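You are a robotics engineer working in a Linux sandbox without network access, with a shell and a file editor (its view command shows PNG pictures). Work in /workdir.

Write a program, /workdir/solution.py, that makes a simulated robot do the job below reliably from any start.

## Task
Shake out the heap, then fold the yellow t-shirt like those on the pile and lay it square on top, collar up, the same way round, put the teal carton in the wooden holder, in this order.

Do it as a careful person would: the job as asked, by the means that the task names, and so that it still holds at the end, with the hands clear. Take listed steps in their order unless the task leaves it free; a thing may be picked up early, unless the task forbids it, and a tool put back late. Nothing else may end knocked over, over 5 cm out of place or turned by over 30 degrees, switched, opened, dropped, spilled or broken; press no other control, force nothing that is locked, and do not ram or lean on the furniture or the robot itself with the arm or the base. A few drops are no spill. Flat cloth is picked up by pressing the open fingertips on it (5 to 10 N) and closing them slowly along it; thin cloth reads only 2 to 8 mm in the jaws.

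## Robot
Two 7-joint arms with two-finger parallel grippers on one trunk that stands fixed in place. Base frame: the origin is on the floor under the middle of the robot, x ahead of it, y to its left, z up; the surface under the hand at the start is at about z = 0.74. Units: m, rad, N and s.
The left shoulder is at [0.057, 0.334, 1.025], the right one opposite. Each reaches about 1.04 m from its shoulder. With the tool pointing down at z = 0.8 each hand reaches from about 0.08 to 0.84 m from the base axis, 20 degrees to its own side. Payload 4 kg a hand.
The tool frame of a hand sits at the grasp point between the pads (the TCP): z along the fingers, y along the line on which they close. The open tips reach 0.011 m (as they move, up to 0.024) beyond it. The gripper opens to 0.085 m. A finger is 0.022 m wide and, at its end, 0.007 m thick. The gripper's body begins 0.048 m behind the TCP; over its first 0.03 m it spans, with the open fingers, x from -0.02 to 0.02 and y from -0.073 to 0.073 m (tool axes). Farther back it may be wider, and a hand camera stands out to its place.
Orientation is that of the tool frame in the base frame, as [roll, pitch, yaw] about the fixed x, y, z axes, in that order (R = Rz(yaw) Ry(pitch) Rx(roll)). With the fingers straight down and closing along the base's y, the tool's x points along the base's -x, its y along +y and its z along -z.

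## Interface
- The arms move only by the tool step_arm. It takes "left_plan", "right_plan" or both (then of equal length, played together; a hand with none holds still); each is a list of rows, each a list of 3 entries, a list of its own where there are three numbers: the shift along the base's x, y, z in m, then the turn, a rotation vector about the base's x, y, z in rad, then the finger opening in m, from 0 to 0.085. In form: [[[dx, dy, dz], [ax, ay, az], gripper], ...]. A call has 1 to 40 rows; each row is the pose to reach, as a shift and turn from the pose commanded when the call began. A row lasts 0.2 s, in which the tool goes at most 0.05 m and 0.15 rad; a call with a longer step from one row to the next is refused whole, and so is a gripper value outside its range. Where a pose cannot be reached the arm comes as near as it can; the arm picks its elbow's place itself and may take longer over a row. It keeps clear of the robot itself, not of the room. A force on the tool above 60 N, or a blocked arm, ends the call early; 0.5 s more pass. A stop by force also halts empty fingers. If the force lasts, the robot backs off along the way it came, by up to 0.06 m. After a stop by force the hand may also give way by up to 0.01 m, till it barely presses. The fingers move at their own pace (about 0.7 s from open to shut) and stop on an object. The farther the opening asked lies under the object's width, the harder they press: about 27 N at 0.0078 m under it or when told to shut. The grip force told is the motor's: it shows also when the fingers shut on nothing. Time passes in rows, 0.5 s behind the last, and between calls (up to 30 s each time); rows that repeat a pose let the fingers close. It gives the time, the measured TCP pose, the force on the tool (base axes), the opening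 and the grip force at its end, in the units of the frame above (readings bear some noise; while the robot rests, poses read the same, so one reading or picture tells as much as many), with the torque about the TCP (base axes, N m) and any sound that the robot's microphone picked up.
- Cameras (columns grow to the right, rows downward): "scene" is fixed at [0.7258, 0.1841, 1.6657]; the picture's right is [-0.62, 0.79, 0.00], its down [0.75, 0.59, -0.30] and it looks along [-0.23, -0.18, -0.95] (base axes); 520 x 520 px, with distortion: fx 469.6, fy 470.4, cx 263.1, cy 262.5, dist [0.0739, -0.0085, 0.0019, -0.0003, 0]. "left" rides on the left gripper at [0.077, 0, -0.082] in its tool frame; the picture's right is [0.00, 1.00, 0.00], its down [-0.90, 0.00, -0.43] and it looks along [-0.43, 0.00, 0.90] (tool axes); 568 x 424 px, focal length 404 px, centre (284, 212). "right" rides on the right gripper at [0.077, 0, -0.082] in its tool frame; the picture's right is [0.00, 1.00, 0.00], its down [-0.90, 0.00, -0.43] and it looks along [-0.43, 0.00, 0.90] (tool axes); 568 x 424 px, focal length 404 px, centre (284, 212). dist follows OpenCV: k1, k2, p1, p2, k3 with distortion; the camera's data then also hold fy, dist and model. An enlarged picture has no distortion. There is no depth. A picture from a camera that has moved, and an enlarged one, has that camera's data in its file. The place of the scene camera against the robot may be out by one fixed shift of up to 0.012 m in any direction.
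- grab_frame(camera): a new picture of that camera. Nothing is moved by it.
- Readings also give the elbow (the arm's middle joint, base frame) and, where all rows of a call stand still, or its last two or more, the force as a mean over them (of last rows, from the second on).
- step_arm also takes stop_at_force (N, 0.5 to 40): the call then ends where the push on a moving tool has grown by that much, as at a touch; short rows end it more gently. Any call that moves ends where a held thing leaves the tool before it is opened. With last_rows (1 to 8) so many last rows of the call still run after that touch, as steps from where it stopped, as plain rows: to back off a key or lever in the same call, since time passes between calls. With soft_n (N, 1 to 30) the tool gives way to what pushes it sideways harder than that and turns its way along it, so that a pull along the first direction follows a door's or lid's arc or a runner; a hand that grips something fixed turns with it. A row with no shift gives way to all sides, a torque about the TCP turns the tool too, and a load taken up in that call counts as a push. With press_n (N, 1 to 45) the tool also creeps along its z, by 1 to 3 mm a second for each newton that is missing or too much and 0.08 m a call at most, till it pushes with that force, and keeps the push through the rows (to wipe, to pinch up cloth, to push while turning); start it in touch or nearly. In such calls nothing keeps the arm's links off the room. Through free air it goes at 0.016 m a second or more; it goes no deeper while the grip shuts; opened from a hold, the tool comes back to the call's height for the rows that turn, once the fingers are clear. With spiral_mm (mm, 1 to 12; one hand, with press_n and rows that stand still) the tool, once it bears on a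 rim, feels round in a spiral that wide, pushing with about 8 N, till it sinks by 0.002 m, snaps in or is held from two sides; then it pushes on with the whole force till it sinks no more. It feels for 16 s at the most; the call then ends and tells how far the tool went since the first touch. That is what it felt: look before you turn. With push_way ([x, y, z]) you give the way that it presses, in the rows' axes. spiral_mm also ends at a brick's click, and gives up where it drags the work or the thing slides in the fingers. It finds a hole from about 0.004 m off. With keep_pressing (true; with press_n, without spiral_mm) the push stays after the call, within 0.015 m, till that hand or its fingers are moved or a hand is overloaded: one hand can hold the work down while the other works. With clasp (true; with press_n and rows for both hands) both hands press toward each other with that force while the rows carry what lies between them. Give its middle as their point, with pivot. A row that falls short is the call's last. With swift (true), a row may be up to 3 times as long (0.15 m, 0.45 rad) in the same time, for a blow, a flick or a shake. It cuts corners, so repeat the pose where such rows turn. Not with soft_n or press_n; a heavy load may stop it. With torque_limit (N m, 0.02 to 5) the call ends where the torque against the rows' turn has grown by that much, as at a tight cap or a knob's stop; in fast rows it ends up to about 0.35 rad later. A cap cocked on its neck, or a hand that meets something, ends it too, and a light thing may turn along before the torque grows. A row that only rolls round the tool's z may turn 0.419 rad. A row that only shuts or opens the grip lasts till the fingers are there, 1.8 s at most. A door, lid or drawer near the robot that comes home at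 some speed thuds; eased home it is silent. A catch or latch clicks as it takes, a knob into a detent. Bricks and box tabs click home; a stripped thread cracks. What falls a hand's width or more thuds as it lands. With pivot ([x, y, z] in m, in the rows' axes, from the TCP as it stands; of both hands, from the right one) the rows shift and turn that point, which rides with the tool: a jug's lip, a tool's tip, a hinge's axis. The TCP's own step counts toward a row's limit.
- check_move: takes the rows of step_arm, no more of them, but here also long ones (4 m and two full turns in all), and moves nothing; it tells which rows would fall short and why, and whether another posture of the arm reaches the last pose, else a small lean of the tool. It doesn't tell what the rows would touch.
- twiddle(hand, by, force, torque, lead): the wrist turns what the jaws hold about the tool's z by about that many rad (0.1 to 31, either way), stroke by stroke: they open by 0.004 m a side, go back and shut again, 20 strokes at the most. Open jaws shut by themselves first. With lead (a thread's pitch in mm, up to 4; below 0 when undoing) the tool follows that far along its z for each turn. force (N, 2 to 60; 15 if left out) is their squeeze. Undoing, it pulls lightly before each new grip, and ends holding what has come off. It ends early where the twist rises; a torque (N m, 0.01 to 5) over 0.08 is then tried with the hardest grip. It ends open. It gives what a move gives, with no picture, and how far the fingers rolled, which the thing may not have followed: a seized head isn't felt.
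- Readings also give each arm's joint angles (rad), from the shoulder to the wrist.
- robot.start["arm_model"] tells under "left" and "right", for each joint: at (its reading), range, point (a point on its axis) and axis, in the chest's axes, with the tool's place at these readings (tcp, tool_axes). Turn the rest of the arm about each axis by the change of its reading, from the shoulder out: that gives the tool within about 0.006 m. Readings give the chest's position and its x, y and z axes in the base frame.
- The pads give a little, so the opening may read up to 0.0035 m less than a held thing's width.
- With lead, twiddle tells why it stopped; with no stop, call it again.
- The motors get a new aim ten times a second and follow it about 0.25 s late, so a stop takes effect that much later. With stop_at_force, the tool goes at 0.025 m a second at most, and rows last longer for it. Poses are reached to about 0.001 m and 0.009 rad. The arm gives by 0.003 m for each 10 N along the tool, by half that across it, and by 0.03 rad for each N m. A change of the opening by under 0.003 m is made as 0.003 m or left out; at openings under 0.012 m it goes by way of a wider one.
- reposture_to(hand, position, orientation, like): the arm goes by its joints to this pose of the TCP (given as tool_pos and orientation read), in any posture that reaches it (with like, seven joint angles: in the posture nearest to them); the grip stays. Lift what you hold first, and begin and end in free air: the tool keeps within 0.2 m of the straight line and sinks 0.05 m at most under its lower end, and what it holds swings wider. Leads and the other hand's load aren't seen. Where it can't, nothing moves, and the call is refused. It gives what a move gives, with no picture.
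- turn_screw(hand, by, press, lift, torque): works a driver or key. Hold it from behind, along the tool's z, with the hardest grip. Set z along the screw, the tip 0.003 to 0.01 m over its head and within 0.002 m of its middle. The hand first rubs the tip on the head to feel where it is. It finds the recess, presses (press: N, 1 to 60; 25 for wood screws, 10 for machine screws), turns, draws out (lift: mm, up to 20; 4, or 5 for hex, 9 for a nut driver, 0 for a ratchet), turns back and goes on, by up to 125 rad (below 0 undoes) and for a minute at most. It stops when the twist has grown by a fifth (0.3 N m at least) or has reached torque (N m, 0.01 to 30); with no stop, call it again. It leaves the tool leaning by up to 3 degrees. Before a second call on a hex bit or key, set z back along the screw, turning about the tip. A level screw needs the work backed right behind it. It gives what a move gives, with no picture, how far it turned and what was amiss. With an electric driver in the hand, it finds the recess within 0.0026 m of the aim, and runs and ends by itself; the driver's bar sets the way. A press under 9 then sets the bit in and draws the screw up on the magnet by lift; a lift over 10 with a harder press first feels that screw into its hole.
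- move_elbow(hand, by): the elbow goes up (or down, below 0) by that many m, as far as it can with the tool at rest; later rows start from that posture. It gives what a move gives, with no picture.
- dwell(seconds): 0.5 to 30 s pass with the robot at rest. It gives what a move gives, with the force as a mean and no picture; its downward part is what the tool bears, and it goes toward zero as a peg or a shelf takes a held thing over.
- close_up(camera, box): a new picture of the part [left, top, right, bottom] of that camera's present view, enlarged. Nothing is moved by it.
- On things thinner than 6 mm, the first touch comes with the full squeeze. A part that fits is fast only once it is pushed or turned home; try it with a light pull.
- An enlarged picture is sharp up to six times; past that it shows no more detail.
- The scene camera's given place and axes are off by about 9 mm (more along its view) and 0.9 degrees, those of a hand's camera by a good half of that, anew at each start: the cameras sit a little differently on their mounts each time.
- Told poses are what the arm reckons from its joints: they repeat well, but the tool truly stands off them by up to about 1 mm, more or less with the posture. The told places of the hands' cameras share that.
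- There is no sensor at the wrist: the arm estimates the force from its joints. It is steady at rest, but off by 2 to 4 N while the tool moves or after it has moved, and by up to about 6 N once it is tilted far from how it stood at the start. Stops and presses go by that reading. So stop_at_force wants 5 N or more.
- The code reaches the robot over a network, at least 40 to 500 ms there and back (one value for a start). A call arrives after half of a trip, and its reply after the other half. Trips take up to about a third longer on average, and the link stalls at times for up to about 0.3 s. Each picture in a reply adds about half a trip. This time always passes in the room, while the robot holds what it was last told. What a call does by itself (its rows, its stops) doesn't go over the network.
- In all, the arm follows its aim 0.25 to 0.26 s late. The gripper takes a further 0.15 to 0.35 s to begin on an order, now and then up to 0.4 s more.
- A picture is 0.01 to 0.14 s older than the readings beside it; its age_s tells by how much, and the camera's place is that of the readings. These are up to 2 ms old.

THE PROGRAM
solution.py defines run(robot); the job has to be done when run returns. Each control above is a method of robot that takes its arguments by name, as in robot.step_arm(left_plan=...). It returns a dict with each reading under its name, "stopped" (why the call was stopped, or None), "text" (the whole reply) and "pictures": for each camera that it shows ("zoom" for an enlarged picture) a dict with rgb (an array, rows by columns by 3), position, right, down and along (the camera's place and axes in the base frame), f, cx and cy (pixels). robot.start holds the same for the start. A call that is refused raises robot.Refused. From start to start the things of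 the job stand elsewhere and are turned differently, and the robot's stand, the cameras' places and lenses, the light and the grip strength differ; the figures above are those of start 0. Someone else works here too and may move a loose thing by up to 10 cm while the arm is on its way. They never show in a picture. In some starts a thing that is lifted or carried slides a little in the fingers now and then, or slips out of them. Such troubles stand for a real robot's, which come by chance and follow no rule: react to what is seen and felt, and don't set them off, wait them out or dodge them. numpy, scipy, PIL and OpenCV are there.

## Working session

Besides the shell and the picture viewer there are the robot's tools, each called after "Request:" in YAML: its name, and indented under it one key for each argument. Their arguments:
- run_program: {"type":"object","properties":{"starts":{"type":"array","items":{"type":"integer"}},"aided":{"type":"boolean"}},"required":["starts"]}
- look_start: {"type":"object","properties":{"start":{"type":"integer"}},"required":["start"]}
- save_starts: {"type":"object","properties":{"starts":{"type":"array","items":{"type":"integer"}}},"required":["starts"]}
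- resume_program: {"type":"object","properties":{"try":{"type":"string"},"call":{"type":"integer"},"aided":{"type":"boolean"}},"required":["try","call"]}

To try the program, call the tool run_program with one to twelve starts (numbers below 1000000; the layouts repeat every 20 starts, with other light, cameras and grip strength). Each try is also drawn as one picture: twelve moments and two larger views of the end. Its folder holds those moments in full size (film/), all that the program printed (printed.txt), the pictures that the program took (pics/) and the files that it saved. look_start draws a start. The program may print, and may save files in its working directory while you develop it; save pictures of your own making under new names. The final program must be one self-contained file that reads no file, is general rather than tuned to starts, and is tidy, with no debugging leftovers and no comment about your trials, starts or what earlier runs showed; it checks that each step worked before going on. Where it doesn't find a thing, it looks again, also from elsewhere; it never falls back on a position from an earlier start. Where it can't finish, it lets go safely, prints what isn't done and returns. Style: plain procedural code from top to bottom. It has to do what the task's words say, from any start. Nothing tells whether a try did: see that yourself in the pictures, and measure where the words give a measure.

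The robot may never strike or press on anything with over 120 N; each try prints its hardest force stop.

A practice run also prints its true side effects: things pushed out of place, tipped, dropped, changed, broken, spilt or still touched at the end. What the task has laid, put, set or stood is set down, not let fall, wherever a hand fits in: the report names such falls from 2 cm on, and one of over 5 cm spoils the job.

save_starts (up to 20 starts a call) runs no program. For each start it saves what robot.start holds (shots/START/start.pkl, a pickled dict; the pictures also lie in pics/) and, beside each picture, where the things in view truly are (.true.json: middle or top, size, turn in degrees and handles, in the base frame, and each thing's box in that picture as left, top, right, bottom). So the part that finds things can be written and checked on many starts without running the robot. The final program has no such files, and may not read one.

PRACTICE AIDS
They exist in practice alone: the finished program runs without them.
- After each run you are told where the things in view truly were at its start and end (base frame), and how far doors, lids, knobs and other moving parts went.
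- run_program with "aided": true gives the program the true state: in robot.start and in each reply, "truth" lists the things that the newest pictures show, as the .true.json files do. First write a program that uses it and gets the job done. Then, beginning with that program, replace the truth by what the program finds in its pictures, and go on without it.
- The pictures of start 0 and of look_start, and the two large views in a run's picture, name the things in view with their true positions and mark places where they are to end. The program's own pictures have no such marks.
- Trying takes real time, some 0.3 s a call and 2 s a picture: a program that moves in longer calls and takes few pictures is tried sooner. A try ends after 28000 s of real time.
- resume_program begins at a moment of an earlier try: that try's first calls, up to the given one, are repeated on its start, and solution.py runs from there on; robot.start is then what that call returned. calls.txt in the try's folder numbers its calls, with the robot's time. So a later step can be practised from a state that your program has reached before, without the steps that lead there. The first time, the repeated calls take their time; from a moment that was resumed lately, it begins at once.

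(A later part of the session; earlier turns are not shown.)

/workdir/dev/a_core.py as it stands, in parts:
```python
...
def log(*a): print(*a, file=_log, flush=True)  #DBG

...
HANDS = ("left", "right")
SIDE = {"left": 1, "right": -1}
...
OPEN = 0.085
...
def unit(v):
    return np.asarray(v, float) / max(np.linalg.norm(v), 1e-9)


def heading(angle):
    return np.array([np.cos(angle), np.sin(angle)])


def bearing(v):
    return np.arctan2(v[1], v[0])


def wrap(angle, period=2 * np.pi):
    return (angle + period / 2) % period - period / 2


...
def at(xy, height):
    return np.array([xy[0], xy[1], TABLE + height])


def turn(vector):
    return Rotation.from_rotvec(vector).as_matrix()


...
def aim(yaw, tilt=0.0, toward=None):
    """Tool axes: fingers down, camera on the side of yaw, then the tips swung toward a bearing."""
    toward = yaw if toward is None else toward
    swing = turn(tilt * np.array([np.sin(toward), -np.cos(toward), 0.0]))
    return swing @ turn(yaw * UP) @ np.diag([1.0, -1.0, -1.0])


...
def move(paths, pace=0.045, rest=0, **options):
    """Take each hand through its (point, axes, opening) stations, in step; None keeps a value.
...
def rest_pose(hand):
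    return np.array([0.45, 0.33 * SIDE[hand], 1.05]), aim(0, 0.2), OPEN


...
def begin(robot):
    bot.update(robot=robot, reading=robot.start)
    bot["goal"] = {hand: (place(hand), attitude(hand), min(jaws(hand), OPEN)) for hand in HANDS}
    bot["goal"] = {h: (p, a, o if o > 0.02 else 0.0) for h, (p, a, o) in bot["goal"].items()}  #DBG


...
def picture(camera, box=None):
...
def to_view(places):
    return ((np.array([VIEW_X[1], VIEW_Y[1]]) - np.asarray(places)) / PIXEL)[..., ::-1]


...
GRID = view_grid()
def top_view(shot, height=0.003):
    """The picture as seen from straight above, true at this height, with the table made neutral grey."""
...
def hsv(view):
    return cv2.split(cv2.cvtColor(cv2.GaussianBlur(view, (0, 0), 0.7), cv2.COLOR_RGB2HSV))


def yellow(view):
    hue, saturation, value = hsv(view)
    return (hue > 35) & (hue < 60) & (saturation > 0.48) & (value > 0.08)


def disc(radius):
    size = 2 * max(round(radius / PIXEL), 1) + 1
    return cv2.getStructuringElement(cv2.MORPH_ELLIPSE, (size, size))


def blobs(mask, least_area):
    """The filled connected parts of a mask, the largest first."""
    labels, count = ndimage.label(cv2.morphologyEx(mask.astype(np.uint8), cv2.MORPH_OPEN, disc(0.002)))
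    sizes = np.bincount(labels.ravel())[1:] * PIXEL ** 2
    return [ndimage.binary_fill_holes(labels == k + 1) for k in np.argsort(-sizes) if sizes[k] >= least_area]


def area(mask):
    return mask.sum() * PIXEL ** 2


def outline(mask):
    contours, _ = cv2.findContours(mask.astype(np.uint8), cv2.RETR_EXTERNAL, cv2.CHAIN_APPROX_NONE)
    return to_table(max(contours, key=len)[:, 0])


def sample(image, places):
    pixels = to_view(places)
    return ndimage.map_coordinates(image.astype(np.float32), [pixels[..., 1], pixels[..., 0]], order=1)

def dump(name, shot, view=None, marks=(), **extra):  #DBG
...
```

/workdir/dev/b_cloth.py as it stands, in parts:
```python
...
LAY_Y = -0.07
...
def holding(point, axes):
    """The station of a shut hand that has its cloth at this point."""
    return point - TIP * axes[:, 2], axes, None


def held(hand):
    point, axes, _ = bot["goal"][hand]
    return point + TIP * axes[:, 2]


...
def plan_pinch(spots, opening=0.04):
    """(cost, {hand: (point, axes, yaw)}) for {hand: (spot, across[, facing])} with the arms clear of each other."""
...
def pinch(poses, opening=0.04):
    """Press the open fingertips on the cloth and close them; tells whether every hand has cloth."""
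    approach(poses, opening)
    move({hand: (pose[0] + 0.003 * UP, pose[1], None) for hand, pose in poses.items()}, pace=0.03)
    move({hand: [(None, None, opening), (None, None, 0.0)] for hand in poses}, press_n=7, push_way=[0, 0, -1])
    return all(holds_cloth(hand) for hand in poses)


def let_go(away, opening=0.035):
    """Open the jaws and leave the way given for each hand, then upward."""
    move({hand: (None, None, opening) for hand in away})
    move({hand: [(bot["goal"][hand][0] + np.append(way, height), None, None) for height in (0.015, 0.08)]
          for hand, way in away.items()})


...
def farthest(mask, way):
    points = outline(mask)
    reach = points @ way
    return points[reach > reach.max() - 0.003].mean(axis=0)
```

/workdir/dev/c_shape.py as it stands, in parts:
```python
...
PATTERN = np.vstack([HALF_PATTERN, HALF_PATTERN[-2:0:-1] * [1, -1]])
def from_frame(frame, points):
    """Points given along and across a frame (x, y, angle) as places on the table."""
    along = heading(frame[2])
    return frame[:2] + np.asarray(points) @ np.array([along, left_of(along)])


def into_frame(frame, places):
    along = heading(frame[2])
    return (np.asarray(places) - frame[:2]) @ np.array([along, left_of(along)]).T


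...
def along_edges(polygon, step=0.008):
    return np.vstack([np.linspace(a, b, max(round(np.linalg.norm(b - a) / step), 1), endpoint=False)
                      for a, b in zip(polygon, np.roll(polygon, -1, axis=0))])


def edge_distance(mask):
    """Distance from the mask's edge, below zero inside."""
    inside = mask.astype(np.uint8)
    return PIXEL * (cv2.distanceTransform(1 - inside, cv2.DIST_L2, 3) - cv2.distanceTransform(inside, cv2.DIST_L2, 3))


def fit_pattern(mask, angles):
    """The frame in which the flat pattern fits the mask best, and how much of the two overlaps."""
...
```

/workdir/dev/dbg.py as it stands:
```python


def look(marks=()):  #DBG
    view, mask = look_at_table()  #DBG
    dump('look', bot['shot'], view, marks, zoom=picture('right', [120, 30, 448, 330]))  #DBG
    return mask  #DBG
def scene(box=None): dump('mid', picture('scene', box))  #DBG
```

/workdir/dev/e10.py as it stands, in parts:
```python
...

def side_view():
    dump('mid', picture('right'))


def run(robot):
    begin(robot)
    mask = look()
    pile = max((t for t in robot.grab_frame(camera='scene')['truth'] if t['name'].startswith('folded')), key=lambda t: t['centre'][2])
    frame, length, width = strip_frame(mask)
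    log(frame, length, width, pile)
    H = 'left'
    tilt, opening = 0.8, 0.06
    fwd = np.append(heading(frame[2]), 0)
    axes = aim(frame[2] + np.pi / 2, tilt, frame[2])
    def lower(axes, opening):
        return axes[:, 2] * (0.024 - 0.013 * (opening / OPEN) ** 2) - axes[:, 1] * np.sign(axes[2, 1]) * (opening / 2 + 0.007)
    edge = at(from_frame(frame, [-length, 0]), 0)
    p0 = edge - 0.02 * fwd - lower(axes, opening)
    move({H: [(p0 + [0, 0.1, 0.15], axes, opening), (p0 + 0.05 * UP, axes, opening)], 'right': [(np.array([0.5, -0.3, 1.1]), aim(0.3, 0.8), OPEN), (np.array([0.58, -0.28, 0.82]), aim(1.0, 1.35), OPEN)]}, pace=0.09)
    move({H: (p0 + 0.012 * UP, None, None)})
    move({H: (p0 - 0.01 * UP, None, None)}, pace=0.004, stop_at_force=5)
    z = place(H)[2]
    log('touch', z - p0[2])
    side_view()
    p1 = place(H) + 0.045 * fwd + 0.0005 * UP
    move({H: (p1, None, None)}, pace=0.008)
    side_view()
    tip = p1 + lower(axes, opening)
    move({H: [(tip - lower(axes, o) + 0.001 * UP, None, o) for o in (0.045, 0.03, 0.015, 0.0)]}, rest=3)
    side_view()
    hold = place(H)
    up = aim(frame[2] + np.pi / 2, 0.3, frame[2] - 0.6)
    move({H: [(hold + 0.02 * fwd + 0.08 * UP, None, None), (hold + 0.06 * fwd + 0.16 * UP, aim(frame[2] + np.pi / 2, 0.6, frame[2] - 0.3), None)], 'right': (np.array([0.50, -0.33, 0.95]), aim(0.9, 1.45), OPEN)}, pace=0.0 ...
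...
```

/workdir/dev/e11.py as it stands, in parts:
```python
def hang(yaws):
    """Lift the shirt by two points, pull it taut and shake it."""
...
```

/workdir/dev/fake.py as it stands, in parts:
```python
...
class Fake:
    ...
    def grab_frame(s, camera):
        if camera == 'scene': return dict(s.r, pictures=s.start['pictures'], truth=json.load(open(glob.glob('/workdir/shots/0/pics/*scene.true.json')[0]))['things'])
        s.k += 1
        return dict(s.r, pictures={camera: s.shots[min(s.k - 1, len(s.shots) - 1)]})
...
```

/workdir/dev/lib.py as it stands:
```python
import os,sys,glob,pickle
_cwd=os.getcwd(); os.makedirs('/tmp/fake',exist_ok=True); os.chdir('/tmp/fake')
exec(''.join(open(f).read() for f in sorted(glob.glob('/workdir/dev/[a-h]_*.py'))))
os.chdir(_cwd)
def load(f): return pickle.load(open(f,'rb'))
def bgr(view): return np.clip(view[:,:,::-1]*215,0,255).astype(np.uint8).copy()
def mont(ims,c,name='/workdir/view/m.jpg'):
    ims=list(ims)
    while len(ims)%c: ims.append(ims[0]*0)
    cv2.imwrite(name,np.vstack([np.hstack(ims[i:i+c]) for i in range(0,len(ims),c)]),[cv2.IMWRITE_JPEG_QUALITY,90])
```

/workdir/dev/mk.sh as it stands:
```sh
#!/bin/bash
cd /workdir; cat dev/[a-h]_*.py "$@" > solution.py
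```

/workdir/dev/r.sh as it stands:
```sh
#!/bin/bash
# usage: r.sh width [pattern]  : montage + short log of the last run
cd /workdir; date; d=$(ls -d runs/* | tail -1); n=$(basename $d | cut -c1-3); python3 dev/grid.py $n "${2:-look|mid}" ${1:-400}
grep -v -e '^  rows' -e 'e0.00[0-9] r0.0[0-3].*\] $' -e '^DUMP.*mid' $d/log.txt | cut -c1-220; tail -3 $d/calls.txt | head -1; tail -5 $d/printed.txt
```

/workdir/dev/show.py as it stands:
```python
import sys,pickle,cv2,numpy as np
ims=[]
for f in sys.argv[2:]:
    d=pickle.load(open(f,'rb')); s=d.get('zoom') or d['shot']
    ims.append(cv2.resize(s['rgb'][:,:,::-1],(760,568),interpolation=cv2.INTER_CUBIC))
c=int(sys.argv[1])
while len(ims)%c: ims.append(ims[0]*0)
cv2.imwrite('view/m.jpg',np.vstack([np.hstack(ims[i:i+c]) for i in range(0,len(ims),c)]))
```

View /workdir/view/m.jpg

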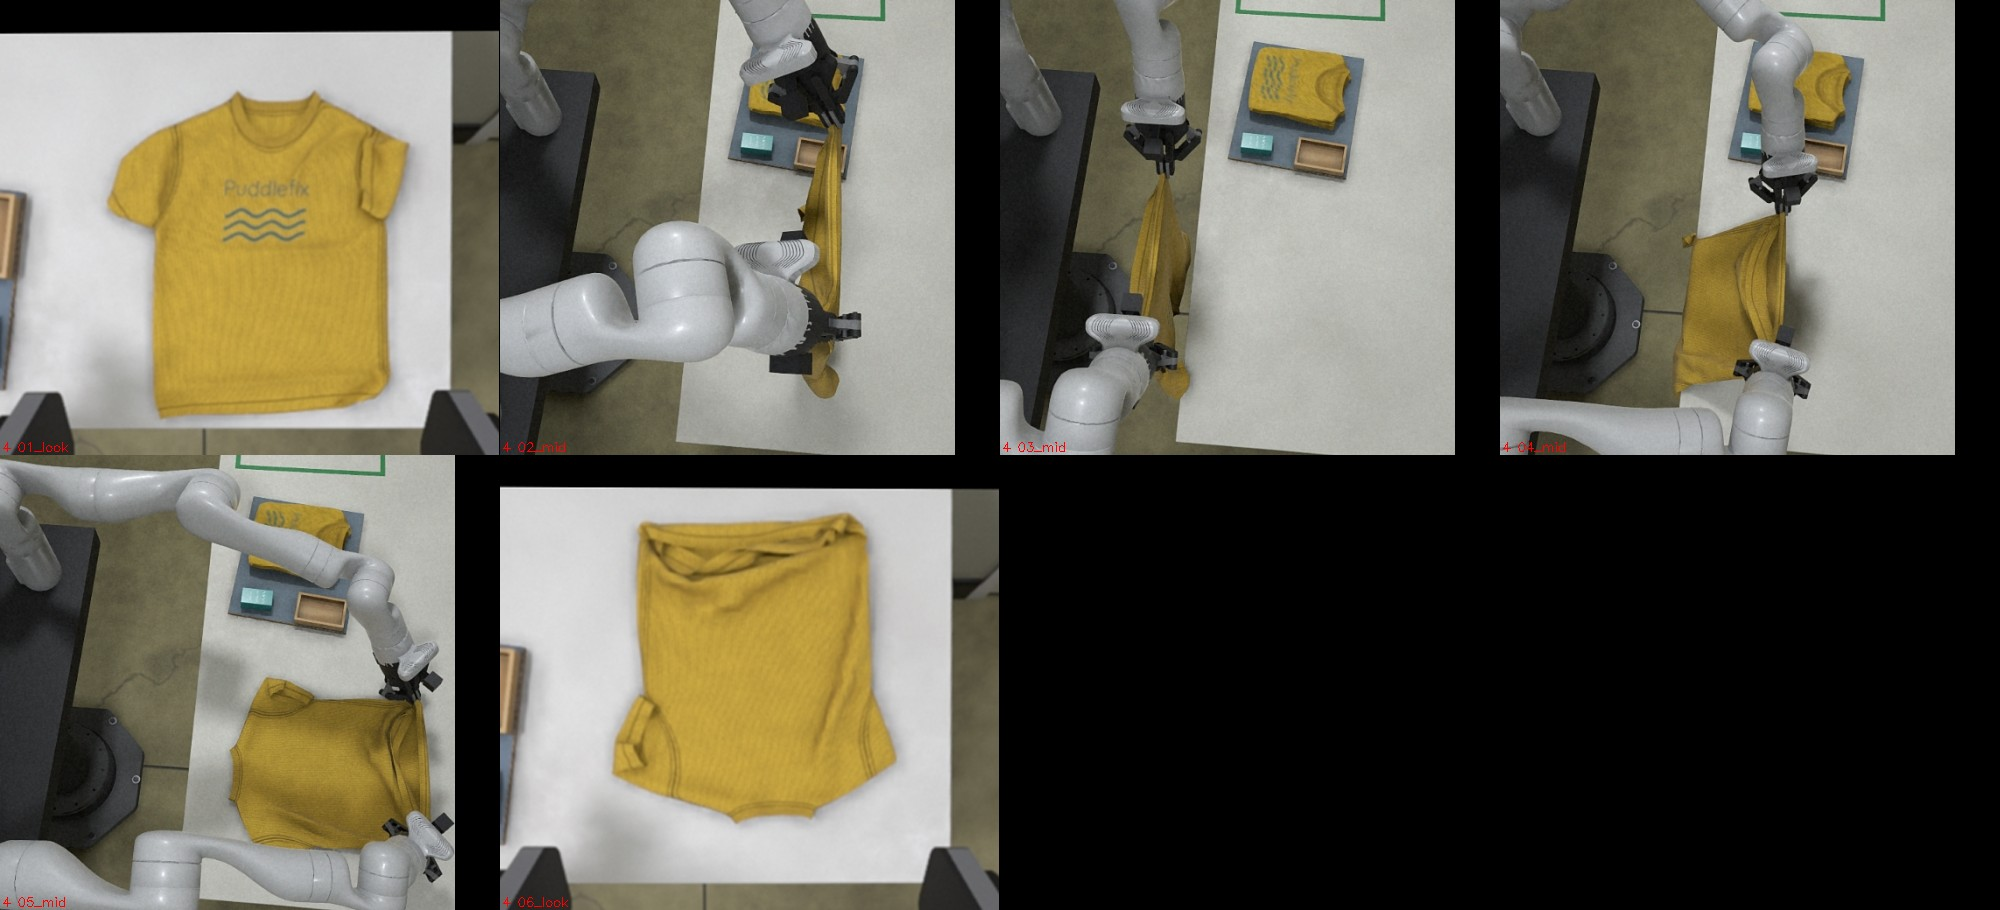

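```bash
cd /workdir; python3 - <<'E'
s=open('dev/e11.py').read()
a=s.index('def run')
s=s[:a]+'''def side_view():
    dump('mid', picture('scene'))

def run(robot):
    begin(robot)
    mask = look()
    frame, fit = fit_pattern(mask, [0])
    spots = {}
    pts = into_frame(frame, outline(mask))
    for hand in HANDS:
        out = heading(frame[2] + SIDE[hand] * 0.47)
        top = pts[abs(pts[:, 1] - SIDE[hand] * 0.145) < 0.005][:, 0].max()
        spots[hand] = from_frame(frame, [top, SIDE[hand] * 0.145]) - 0.01 * out, out, -SIDE[hand] * np.pi / 2
    cost, poses = plan_pinch(spots)
    log(cost, [p[2] for p in poses.values()], [p[1][:, 2] for p in poses.values()])
    log('pinched', pinch(poses))
    yaws, width = hang({h: p[2] for h, p in poses.items()})
    scene()
    def line(x, height, tilt):
        return {hand: holding(at([x, LAY_Y + SIDE[hand] * width / 2], height), aim(yaws[hand], tilt, -SIDE[hand] * 0.5) if 0 else turn(tilt * np.array([0, -1, 0])) @ aim(yaws[hand], 0.4)) for hand in HANDS}
    path = [line(0.93, 0.46, 0.6), line(0.93, 0.37, 0.6), line(0.72, 0.21, 0.7)]
    move({hand: [s[hand] for s in path] for hand in HANDS}, pace=0.04)
    scene()
    path = [line(0.53, 0.07, 0.8)]
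    move({hand: [s[hand] for s in path] for hand in HANDS}, pace=0.04)
    scene()
    path = [line(0.53, 0.025, 0.8)]
    move({hand: [s[hand] for s in path] for hand in HANDS}, pace=0.04)
    scene()
    let_go({hand: np.array([-0.03, 0.02 * SIDE[hand]]) for hand in HANDS}, 0.03)
    look()
'''
open('dev/e12.py','w').write(s)
E
dev/mk.sh dev/dbg.py dev/e12.py; python3 dev/fake.py runs/009_start4/09_look.pkl; cut -c1-200 /tmp/fake/log.txt | grep -v '^  [lr] '
```

```text
ok 0.3029007911682129
  rows 14 gap 0.286
DUMP 01_look 
0.41099999999999964 [np.float64(-0.9547812225834775), np.float64(0.9468114310063163)] [array([ 0.32624327, -0.46085405, -0.82533561]), array([ 0.28011576,  0.38908098, -0.87758256])]
  rows 9 gap 0.192
  rows 3 gap 0.192
  rows 2 gap 0.192
pinched True
  rows 16 gap 0.058
  rows 46 gap 0.070
WIDTH 0.25550744891625965
  rows 1 gap 0.088
  rows 1 gap 0.076
  rows 13 gap 0.076
  rows 17 gap 0.084
  rows 6 gap 0.137
  rows 2 gap 0.141
  rows 1 gap 0.141
  rows 3 gap 0.183
  rows 8 gap 0.182
DUMP 06_look {'own_corners': [[0.722, 0.063, 0.741], [0.672, 0.043, 0.742], [0.562, 0.061, 0.741], [0.718, 0.128, 0.741]], 'neck': [0.649, 0.071, 0.796], 'lies_open': 0.18, 'top_z': 0.857}
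```

Request:
resume_program:
  try: "009_start4"
  call: 57
  aided: true

```text
start 4: the program ran to its end; ended at 194 s after 23 calls; force stops 0; side effects: none; picture: runs/014_start4/film.png
truly, at the start (base frame, m): yellow t-shirt middle [0.656, 0.073, 0.772], its own corners (two of the hem, then the upper outer ends) [[0.66, -0.006, 0.741], [0.651, 0.066, 0.741], [0.754, 0.123, 0.741], [0.579, 0.019, 0.741]], the middle of its top edge [0.678, 0.157, 0.745], 20% lying open; teal carton middle [0.562, 0.289, 0.763], turned -93.0 degrees; wooden holder top [0.706, 0.272, 0.753], turned -97.0 degrees; folded yellow t-shirt middle [0.651, 0.442, 0.78], turned -96.0 degrees; pile board middle [0.651, 0.401, 0.753], turned -97.0 degrees; folded yellow t-shirt middle [0.661, 0.439, 0.759], turned -98.0 degrees
truly, at the end (base frame, m): yellow t-shirt middle [0.675, -0.061, 0.745], its own corners (two of the hem, then the upper outer ends) [[0.885, 0.107, 0.752], [0.901, -0.186, 0.746], [0.6, -0.232, 0.741], [0.577, 0.12, 0.741]], the middle of its top edge [0.49, -0.083, 0.743], 90% lying open; teal carton middle [0.562, 0.289, 0.763], turned -93.0 degrees; wooden holder top [0.706, 0.272, 0.753], turned -97.0 degrees; folded yellow t-shirt middle [0.651, 0.442, 0.78], turned -96.0 degrees; pile board middle [0.651, 0.401, 0.753], turned -97.0 degrees; folded yellow t-shirt middle [0.661, 0.439, 0.759], turned -98.0 degrees
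```

```bash
cd /workdir; dev/r.sh 500
```

```text
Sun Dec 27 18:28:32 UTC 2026
DUMP 01_look {'own_corners': [[0.461, 0.035, 0.742], [0.487, -0.244, 0.751], [0.836, -0.244, 0.751], [0.776, 0.081, 0.741]], 'neck': [0.887, -0.115, 0.742], 'lies_open': 0.9, 'top_z': 0.775}
0.41099999999999964 [np.float64(-0.9566882567850419), np.float64(0.9449043968047515)] [array([ 0.32536381, -0.46147536, -0.82533561]), array([ 0.28085724,  0.38854608, -0.87758256])]
pinched True
  l t=166.6 w9 [0.659 0.076 1.255] e0.098 r0.01 0.0019 [-1.1, -4.4, 0.0] [0.1, 0.5, -0.7, 0.8, 0.4, 1.3, 1.0] stopped in row 10 (right hand): the force on the tool changed by as much as was asked; the
  r t=166.6 w9 [ 0.66  -0.216  1.257] e0.098 r0.01 0.0016 [2.7, 1.7, 2.6] [0.5, 0.4, 0.6, 0.8, -0.4, 1.5, 1.6] stopped in row 10 (right hand): the force on the tool changed by as much as was asked; the
WIDTH 0.27249345002407566
DUMP 06_look {'own_corners': [[0.885, 0.107, 0.752], [0.901, -0.186, 0.746], [0.6, -0.232, 0.741], [0.577, 0.12, 0.741]], 'neck': [0.49, -0.083, 0.743], 'lies_open': 0.9, 'top_z': 0.77}
78 192.9 s step_arm
```

View /workdir/view/m.jpg

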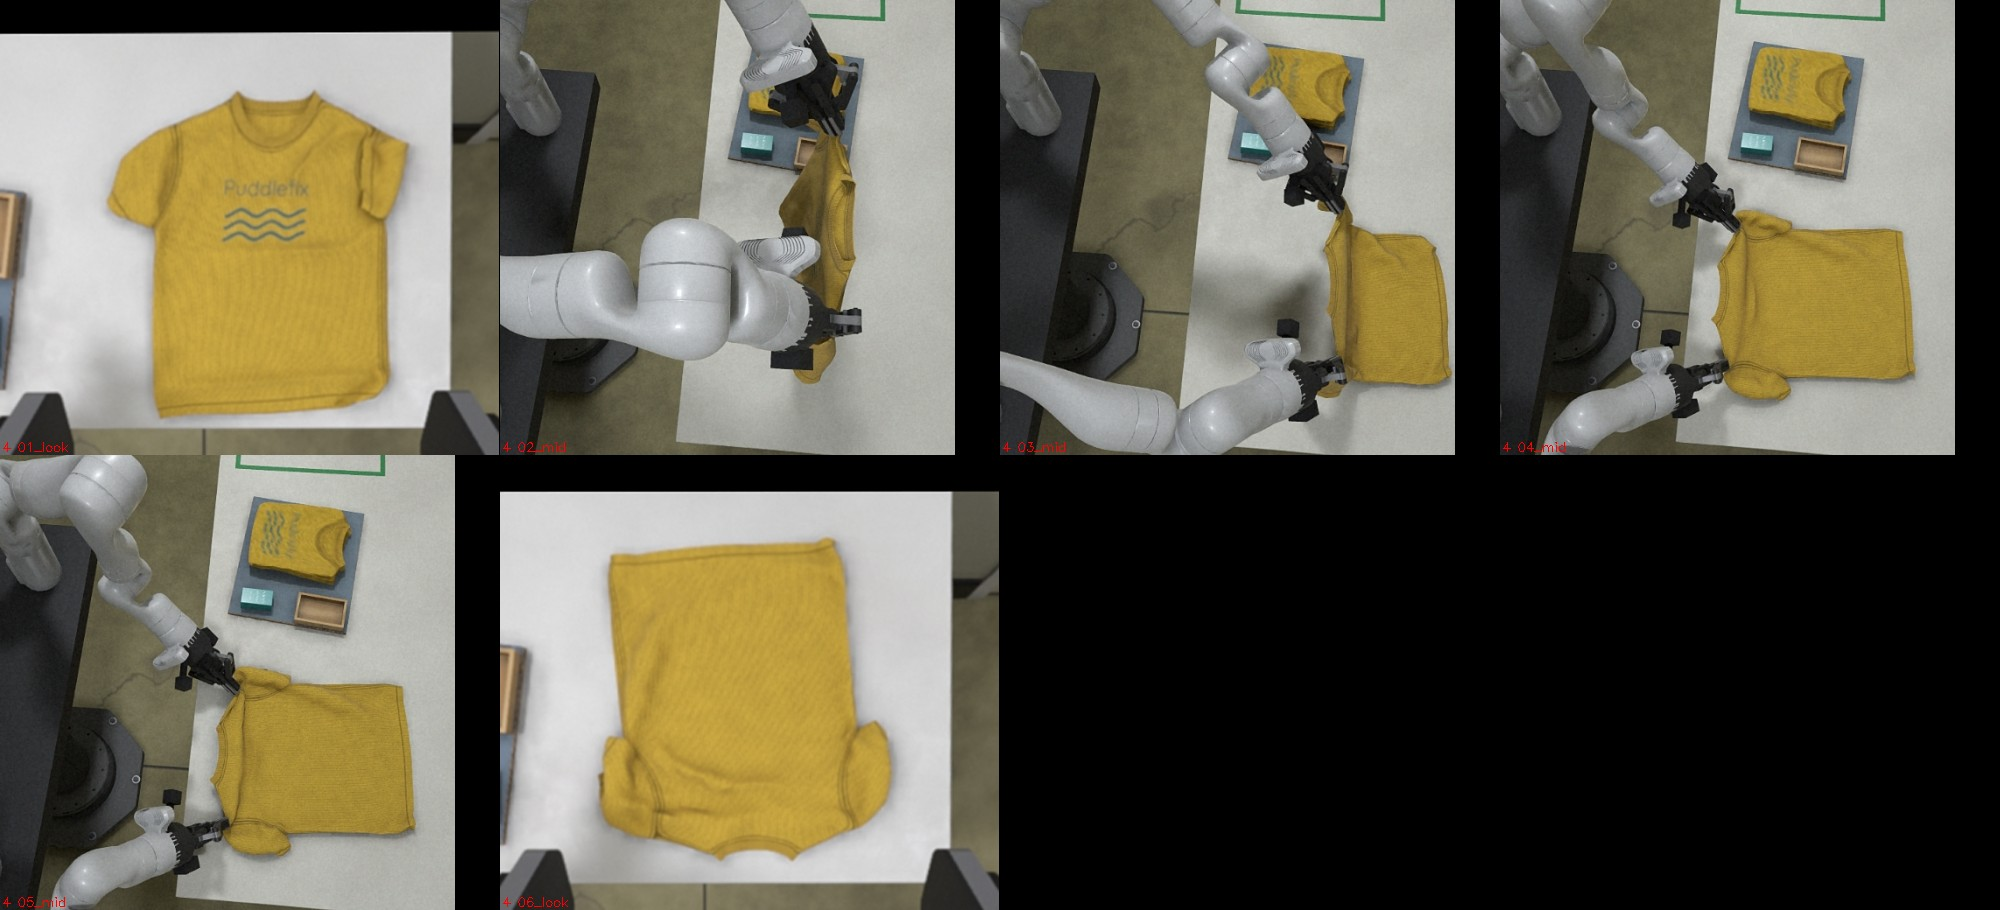

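```bash
cd /workdir; cat > dev/d_fold.py <<'E'


# ---------------------------------------------------------------- folding

def edge_at(mask, frame, along, side):
    """How far out the cloth reaches on one side of the frame's axis, at this place along it."""
    points = into_frame(frame, outline(mask))
    points = points[abs(points[:, 0] - along) <= max(0.008, abs(points[:, 0] - along).min())]
    return (side * points[:, 1]).max()


def arc(start, end, rise, landing, count=7):
    """(share, point) on the way of an edge that is folded over from one spot to another."""
    for share in np.linspace(0, 1, count)[1:]:
        height = rise * np.linalg.norm(end - start) * np.sin(np.pi * share) + landing * share
        yield share, at(start + (0.25 - 0.25 * np.cos(np.pi * share) + 0.5 * share) * (end - start), height)


def fold_edge(edge, target, landing=0.015):
    """Pinch the cloth at a place on its edge and lay that edge over onto the target."""
    way = unit(target - edge)
    hand = "left" if way[1] < 0 else "right"
    _, poses = plan_pinch({hand: (edge + 0.008 * way, way)}, 0.035)
    if not pinch(poses, 0.035):
        return False
    path = [holding(point, aim(poses[hand][2], 0.6 * share, bearing(-way)))
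            for share, point in arc(edge + 0.008 * way, target - 0.012 * way, 0.4, landing)]
    move({hand: path}, pace=0.03)
    let_go({hand: 0.025 * way}, 0.03)
    return True


def fold_sides(mask, frame, half):
    hem = into_frame(frame, outline(mask))[:, 0].min()
    for side in (-1, 1):
        for along in (-0.125, hem + 0.04):
            reach = edge_at(mask, frame, along, side)
            fold_edge(from_frame(frame, [along, side * reach]), from_frame(frame, [along, side * (2 * half - 0.006 - reach)]))
            mask = look([from_frame(frame, [[0, s * half], [-0.44, s * half]]) for s in (1, -1)])
    return mask


def box_frame(mask, angle):
    """(frame, length, width) of the smallest box round a mask; the frame sits in the middle, turned near angle."""
    middle, _, turned = cv2.minAreaRect(outline(mask).astype(np.float32))
    frame = np.array([*middle, angle + wrap(np.radians(turned) - angle, np.pi / 2)])
    return frame, *np.ptp(into_frame(frame, outline(mask)), axis=0)


def pinch_far_corners(mask, angle, inset):
    spots = {}
    for hand in HANDS:
        out = heading(angle + SIDE[hand] * np.pi / 4)
        spots[hand] = farthest(mask, out) - inset * out, out, angle - SIDE[hand] * np.pi / 4
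    cost, poses = plan_pinch(spots)
    log('corners', cost, spots, [p[2] for p in poses.values()])  #DBG
    return pinch(poses)


def flipping(hand, angle, share, tilt=0.9):
    """Tool axes of a hand that carries a far corner over to the near end, so that it trails the cloth at the last."""
    toward = angle - SIDE[hand] * np.pi / 4
    return aim(toward - SIDE[hand] * share * np.pi / 2, 0.4 + share * (tilt - 0.4), toward)


def fold_hem(mask, length):
    frame, whole, width = box_frame(mask, 0.0)
    pinch_far_corners(mask, frame[2], 0.014)
    scene()  #DBG
    paths = {}
    for hand in HANDS:
        start = held(hand)[:2]
        along, across = into_frame(frame, start)
        end = from_frame(frame, [2 * (length - whole / 2) - along + 0.012, across])
        paths[hand] = [holding(point, flipping(hand, frame[2], share, 0.8)) for share, point in arc(start, end, 0.36, 0.035, 9)]
    move(paths, pace=0.035)
    scene()  #DBG
    let_go({hand: 0.03 * heading(frame[2] + SIDE[hand] * 0.75 * np.pi) for hand in HANDS}, 0.03)


def carry_to_pile(mask, pile, top):
    frame, length, width = box_frame(mask, 0.0)
    pinch_far_corners(mask, frame[2], 0.016)
    scene()  #DBG
    half = np.linalg.norm(held("left") - held("right")) / 2

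    def stations(frame, path):
        return {hand: [holding(at(from_frame(frame, [along, SIDE[hand] * half]), height), flipping(hand, frame[2], share))
                       for along, height, share in path] for hand in HANDS}
    end = length / 2
    move(stations(frame, [(end - 0.03, 0.06, 0.1), (end - 0.08, 0.15, 0.3), (end - 0.15, 0.22, 0.5), (end - 0.16, 0.31, 0.5)]), pace=0.03)
    scene()  #DBG
    move(stations(pile, [(end - 0.01, top + length + 0.03, 0.5)]), pace=0.03, rest=3)
    scene()  #DBG
    move(stations(pile, [(end - 0.01, top + length - 0.03, 0.5), (0, top + end + 0.01, 0.75)]), pace=0.02)
    scene()  #DBG
    move(stations(pile, [(-end + 0.03, top + 0.045, 1), (-end + 0.01, top + 0.02, 1)]), pace=0.02)
    scene()  #DBG
    let_go({hand: 0.035 * heading(pile[2] + SIDE[hand] * 0.75 * np.pi) for hand in HANDS}, 0.03)
E
cat > dev/e13.py <<'E'

def true_pile(robot):
    pile = max((t for t in robot.grab_frame(camera='scene')['truth'] if t['name'].startswith('folded')), key=lambda t: t['centre'][2])
    return np.array([*pile['centre'][:2], np.radians(pile['yaw'] + 90)])

def see_pile(pf):
    move({'left': (np.array([0.52, 0.42, 1.12]), aim(0, 0.55), OPEN), 'right': rest_pose('right')}, pace=0.09)
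    shot = picture('left')
    dump('look', shot, top_view(shot, 0.07), [from_frame(pf, np.array([[1, 1], [1, -1], [-1, -1], [-1, 1], [1, 1]]) * [0.1145, 0.0945])], pile=1)
    dump('mid', shot)

def run(robot):
    begin(robot)
    pf = true_pile(robot)
    mask = look()
    frame, fit = fit_pattern(mask, [np.pi])
    mask = fold_sides(mask, frame, 0.0945)
    fold_hem(mask, 0.229)
    mask = look()
    log(box_frame(mask, 0))
    carry_to_pile(mask, pf, 0.051)
    see_pile(pf)
'''
E
sed -i '$ d' dev/e13.py
dev/mk.sh dev/dbg.py dev/e13.py; python3 dev/fake.py runs/014_start4/06_look.pkl runs/014_start4/06_look.pkl runs/014_start4/06_look.pkl runs/014_start4/06_look.pkl runs/010_start8/17_look.pkl runs/011_start8/05_look.pkl; cut -c1-100 /tmp/fake/log.txt | grep -v '^  [lr] ' | tail -32
```

```text
ok 0.7589097023010254
  rows 7 gap 0.125
DUMP 04_look 
  rows 9 gap 0.322
  rows 3 gap 0.455
  rows 2 gap 0.455
  rows 10 gap 0.294
  rows 1 gap 0.294
  rows 3 gap 0.271
  rows 8 gap 0.258
DUMP 05_look 
corners 0.36599999999999966 {'left': (array([0.87210051, 0.01235051]), array([0.70710678, 0.70710678
  rows 8 gap 0.058
  rows 3 gap 0.057
  rows 2 gap 0.057
  rows 17 gap 0.012
  rows 1 gap 0.074
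  rows 3 gap 0.116
  rows 11 gap 0.109
DUMP 08_look {'own_corners': [[0.722, 0.063, 0.741], [0.672, 0.043, 0.742], [0.562, 0.061, 0.741], [
(array([ 0.78400004, -0.05500001,  0.        ]), np.float64(0.21599999999999997), np.float64(0.18999
corners 0.33449999999999996 {'left': (array([0.85706129, 0.01356129]), array([0.70710678, 0.70710678
  rows 8 gap 0.054
  rows 3 gap 0.054
  rows 2 gap 0.054
  rows 15 gap 0.020
  rows 20 gap 0.028
  rows 11 gap 0.052
  rows 8 gap 0.056
  rows 1 gap 0.087
  rows 3 gap 0.137
  rows 10 gap 0.163
DUMP 14_look {'own_corners': [[0.722, 0.063, 0.741], [0.672, 0.043, 0.742], [0.562, 0.061, 0.741], [
```

Request:
resume_program:
  try: "014_start4"
  call: 78
  aided: true

```text
start 4: the program ran to its end; ended at 307 s after 61 calls; force stops 0; side effects: none; picture: runs/015_start4/film.png
truly, at the start (base frame, m): yellow t-shirt middle [0.656, 0.073, 0.772], its own corners (two of the hem, then the upper outer ends) [[0.66, -0.006, 0.741], [0.651, 0.066, 0.741], [0.754, 0.123, 0.741], [0.579, 0.019, 0.741]], the middle of its top edge [0.678, 0.157, 0.745], 20% lying open; teal carton middle [0.562, 0.289, 0.763], turned -93.0 degrees; wooden holder top [0.706, 0.272, 0.753], turned -97.0 degrees; folded yellow t-shirt middle [0.651, 0.442, 0.78], turned -96.0 degrees; pile board middle [0.651, 0.401, 0.753], turned -97.0 degrees; folded yellow t-shirt middle [0.661, 0.439, 0.759], turned -98.0 degrees
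truly, at the end (base frame, m): yellow t-shirt middle [0.632, 0.444, 0.797], its own corners (two of the hem, then the upper outer ends) [[0.642, 0.546, 0.751], [0.642, 0.351, 0.769], [0.676, 0.381, 0.793], [0.72, 0.453, 0.794]], the middle of its top edge [0.766, 0.403, 0.787], 41% lying open; teal carton middle [0.562, 0.289, 0.763], turned -93.0 degrees; wooden holder top [0.706, 0.272, 0.753], turned -97.0 degrees; pile board middle [0.651, 0.401, 0.753], turned -97.0 degrees
```

```bash
cd /workdir; dev/r.sh 400
```

```text
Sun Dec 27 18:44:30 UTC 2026
DUMP 01_look {'own_corners': [[0.885, 0.107, 0.752], [0.901, -0.186, 0.746], [0.6, -0.232, 0.741], [0.577, 0.12, 0.741]], 'neck': [0.49, -0.083, 0.743], 'lies_open': 0.9, 'top_z': 0.77}
DUMP 02_look {'own_corners': [[0.843, 0.101, 0.751], [0.901, -0.186, 0.745], [0.6, -0.232, 0.741], [0.596, -0.074, 0.762]], 'neck': [0.483, -0.088, 0.743], 'lies_open': 0.74, 'top_z': 0.775}
DUMP 03_look {'own_corners': [[0.841, 0.101, 0.752], [0.901, -0.186, 0.745], [0.6, -0.232, 0.741], [0.596, -0.074, 0.762]], 'neck': [0.483, -0.088, 0.743], 'lies_open': 0.73, 'top_z': 0.775}
DUMP 04_look {'own_corners': [[0.842, 0.101, 0.752], [0.876, -0.19, 0.744], [0.588, -0.113, 0.763], [0.593, -0.057, 0.755]], 'neck': [0.483, -0.084, 0.742], 'lies_open': 0.59, 'top_z': 0.783}
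DUMP 05_look {'own_corners': [[0.842, 0.101, 0.752], [0.875, -0.19, 0.747], [0.588, -0.113, 0.763], [0.593, -0.057, 0.755]], 'neck': [0.483, -0.084, 0.742], 'lies_open': 0.59, 'top_z': 0.783}
corners 0.32249999999999995 {'left': (array([0.84876717, 0.08565606]), array([0.70710678, 0.70710678]), np.float64(-0.7853981633974483)), 'right': (array([ 0.88667193, -0.17981479]), array([ 0.70710678, -0.70710678]), np
DUMP 08_look {'own_corners': [[0.579, 0.09, 0.758], [0.557, -0.17, 0.759], [0.588, -0.113, 0.762], [0.596, -0.055, 0.755]], 'neck': [0.484, -0.083, 0.742], 'lies_open': 0.4, 'top_z': 0.781}
(array([ 0.61500001, -0.05000001,  0.        ]), np.float64(0.262), np.float64(0.28800000000000003))
corners 0.028499999999999692 {'left': (array([0.71478629, 0.04078629]), array([0.70710678, 0.70710678]), np.float64(-0.7853981633974483)), 'right': (array([ 0.71591706, -0.15360937]), array([ 0.70710678, -0.70710678]), n
DUMP 14_look {'own_corners': [[0.642, 0.546, 0.751], [0.642, 0.351, 0.769], [0.676, 0.381, 0.793], [0.72, 0.453, 0.794]], 'neck': [0.766, 0.403, 0.787], 'lies_open': 0.41, 'top_z': 0.825}
137 302.7 s step_arm
```

View /workdir/view/m.jpg

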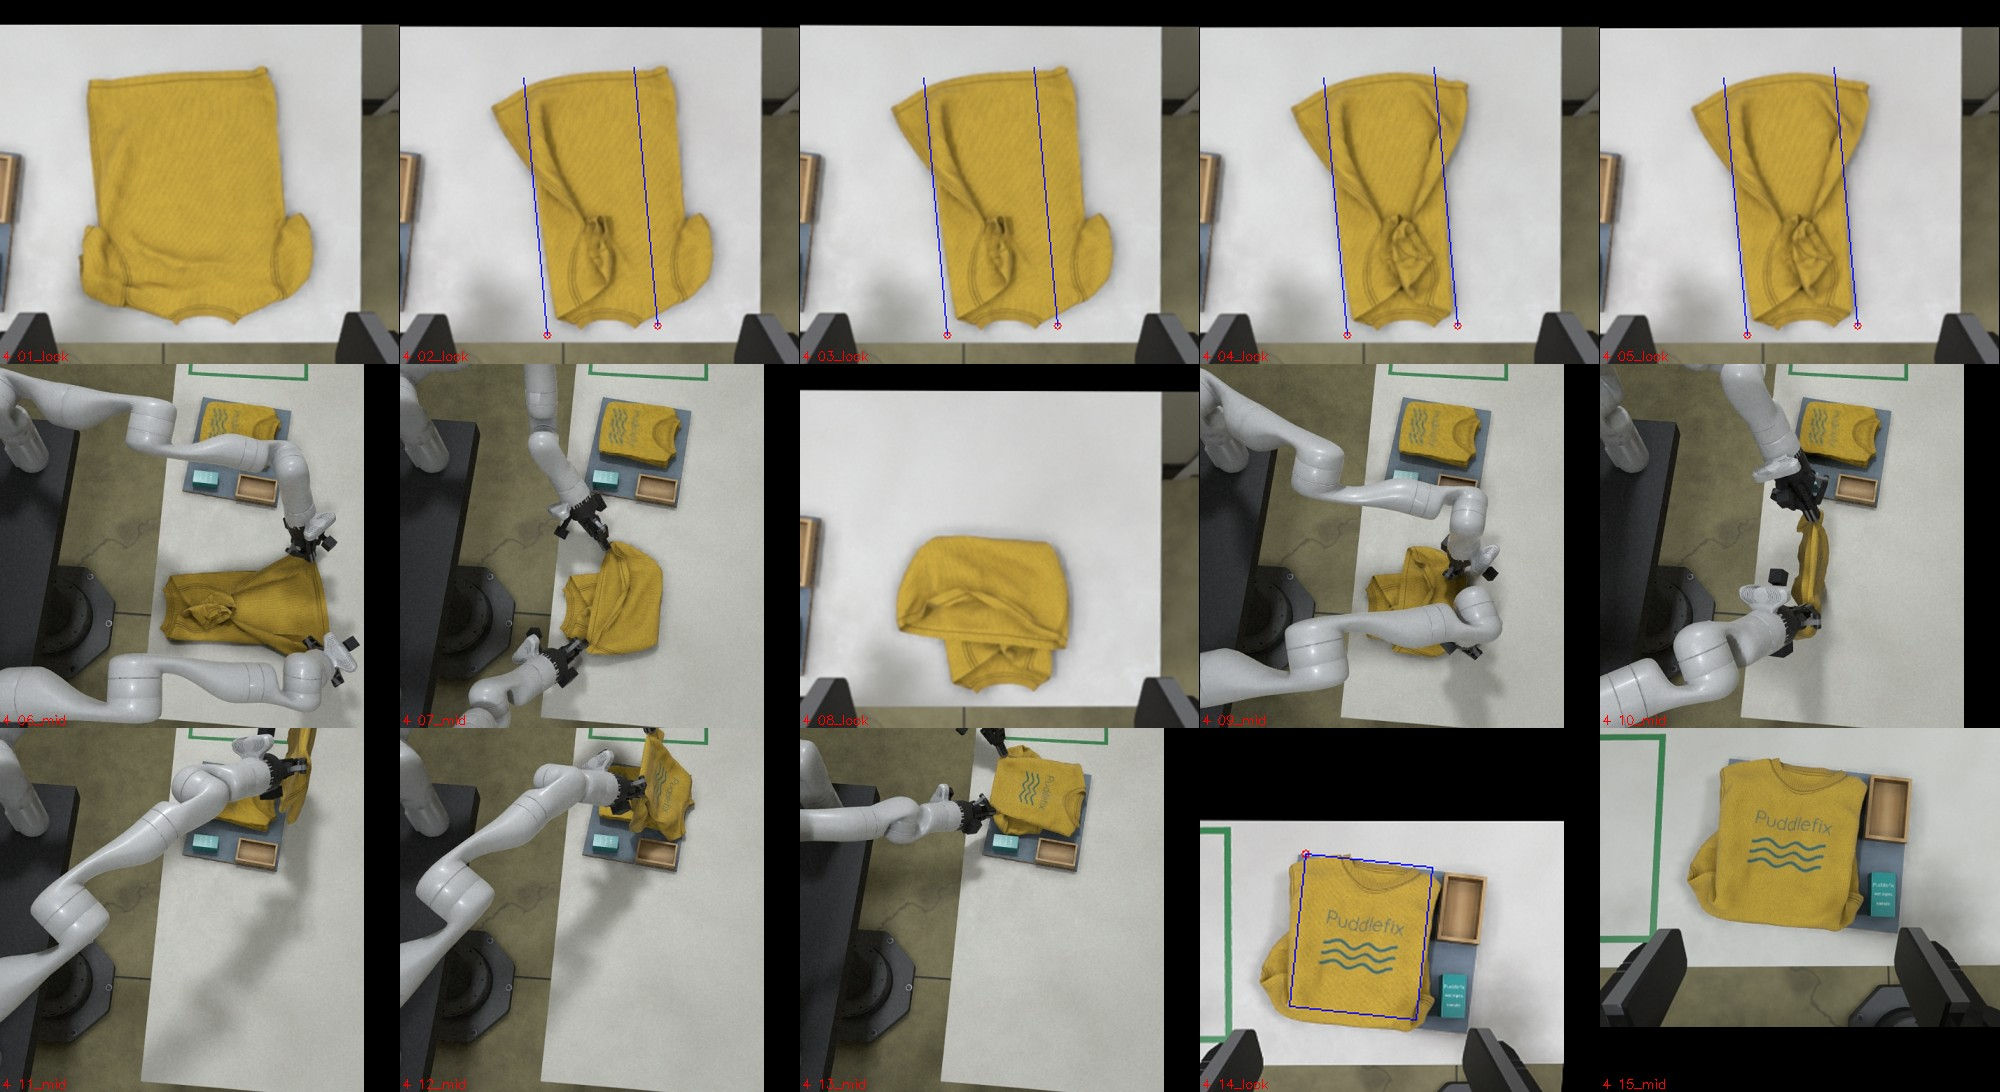

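```bash
cd /workdir; python3 dev/show.py 2 runs/015_start4/0[1248]_look.pkl
```

```text
(no output)
```

View /workdir/view/m.jpg

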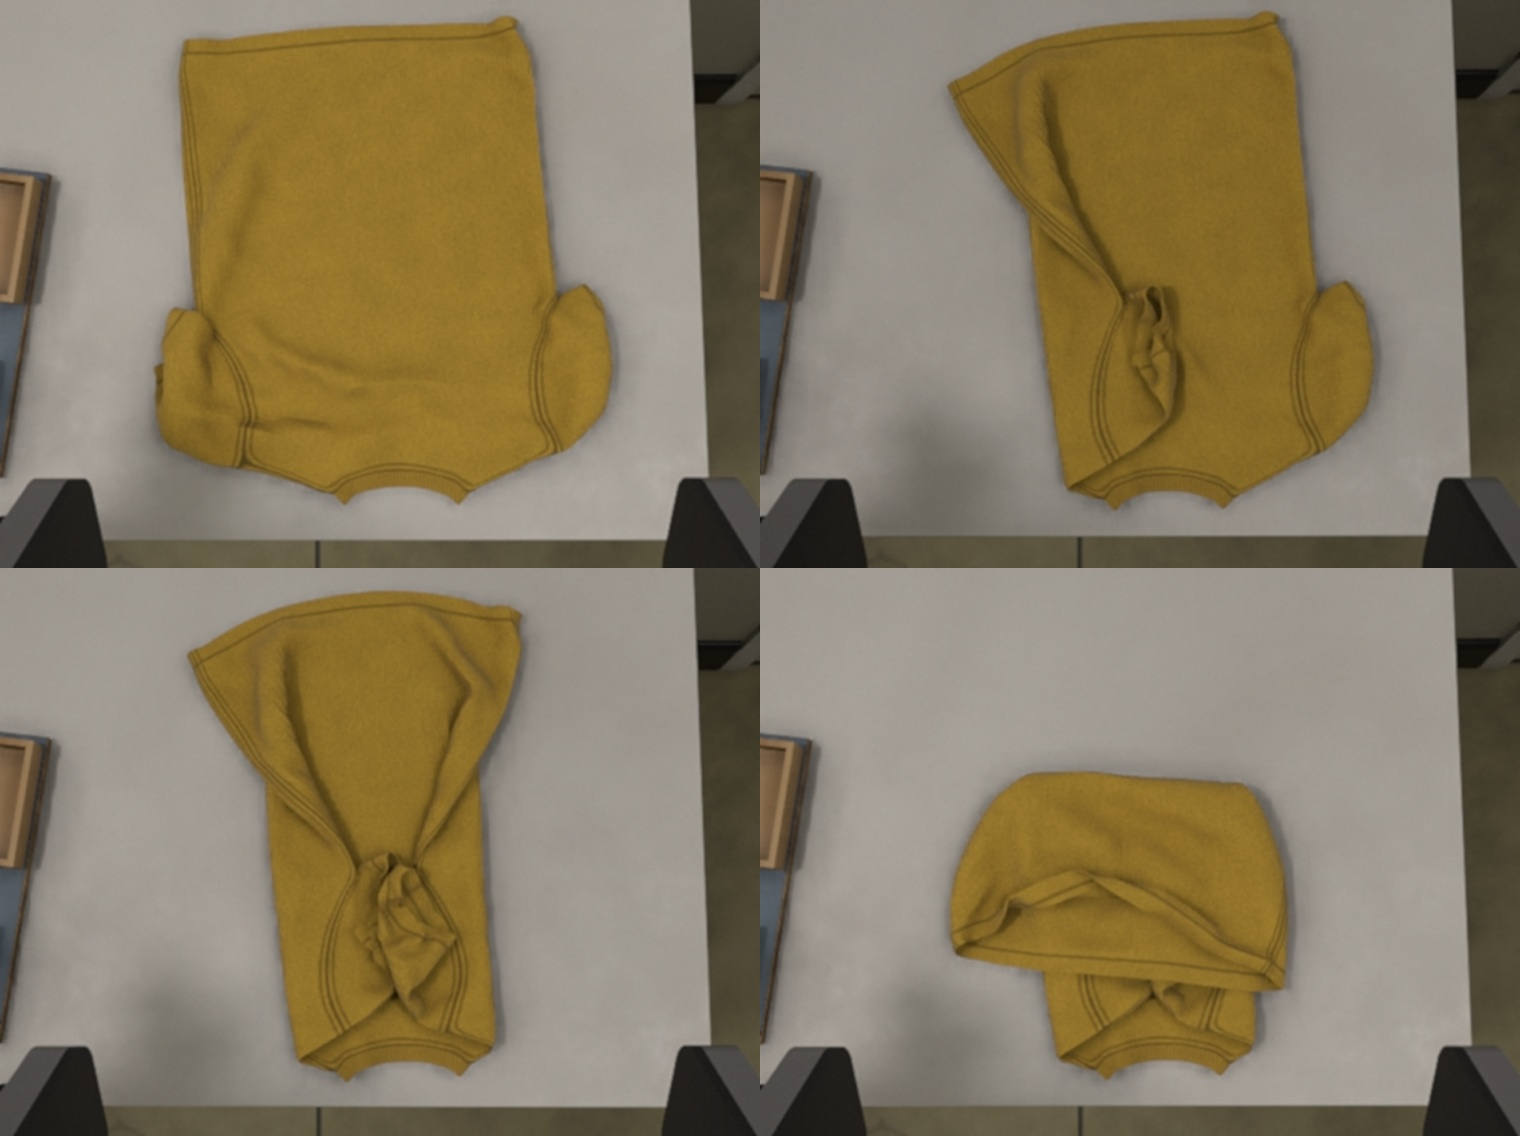

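```bash
cd /workdir; cat >> dev/c_shape.py <<'E'


def find_shoulders(mask):
    """The frame in which collar and shoulders of the pattern fit the mask's edge best, and the mean misfit."""
    distance = edge_distance(mask)
    top = along_edges(PATTERN, 0.005)
    top = top[(top[:, 0] > -0.062) & (abs(top[:, 1]) < 0.18)]
    weights = np.where(abs(top[:, 1]) < 0.065, 2.0, 1.0)
    chest = np.array([[along, across] for along in (-0.08, -0.11, -0.14) for across in np.linspace(-0.12, 0.12, 7)])

    def misfit(frame):
        off = np.minimum(abs(sample(distance, from_frame(frame, top))), 0.012)
        return np.average(off, weights=weights) + 0.02 * np.mean(sample(distance, from_frame(frame, chest)) > 0)

    edge = outline(mask)
    starts = []
    for k in range(0, len(edge), 5):
        angle = bearing(edge[k - 50] - edge[(k + 50) % len(edge)]) + np.pi / 2
        starts += [np.append(edge[k] + 0.01 * heading(a), a) for a in (angle, angle + np.pi)]
    fits = [optimize.least_squares(lambda f: sample(distance, from_frame(f, top)), frame, loss="cauchy", f_scale=0.005,
                                   x_scale=[1, 1, 8], max_nfev=15).x for frame in sorted(starts, key=misfit)[:12]]
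    frame = min(fits, key=misfit)
    return frame, misfit(frame)


def print_area(view, mask):
    """How much of the print shows on the cloth, in square metres."""
    hue, saturation, value = hsv(view)
    inner = cv2.erode(mask.astype(np.uint8), disc(0.012)) > 0
    return area(inner & (hue > 62) & (hue < 220) & (value > 0.15))
E
cat > /tmp/t.py <<'E'
exec(open('/workdir/dev/lib.py').read())
import time
ims=[]
for f in sorted(glob.glob('/workdir/runs/009_start*/0[3579]_look.pkl'))+glob.glob('/workdir/runs/01[34]_start*/06_look.pkl'):
    d=load(f); v=top_view(d['shot']); b=blobs(yellow(v)&(GRID[...,1]<0.22),0.005)
    if not b or area(b[0])<0.05: continue
    m=b[0]; t=time.time(); fr,s=find_shoulders(m); t=time.time()-t
    im=bgr(v); cv2.polylines(im,[np.round(to_view(from_frame(fr,PATTERN))).astype(np.int32)],True,(255,0,0),1)
    nk=d['truth']['yellow t-shirt']['neck']; cv2.circle(im,tuple(np.round(to_view(nk[:2])).astype(int)),4,(0,0,255),-1)
    im=im[50:330,230:550].copy(); cv2.putText(im,'%s m%.1f a%.3f p%.1f'%(f[23:-9],s*1e3,area(m),print_area(v,m)*1e4),(3,20),0,0.55,(0,0,255),1); ims.append((s,cv2.resize(im,None,fx=0.78,fy=0.78,interpolation=cv2.INTER_AREA)))
print(t); mont([i for s,i in sorted(ims,key=lambda a:a[0])],8)
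E
python3 /tmp/t.py
```

```text
0.10869908332824707
```

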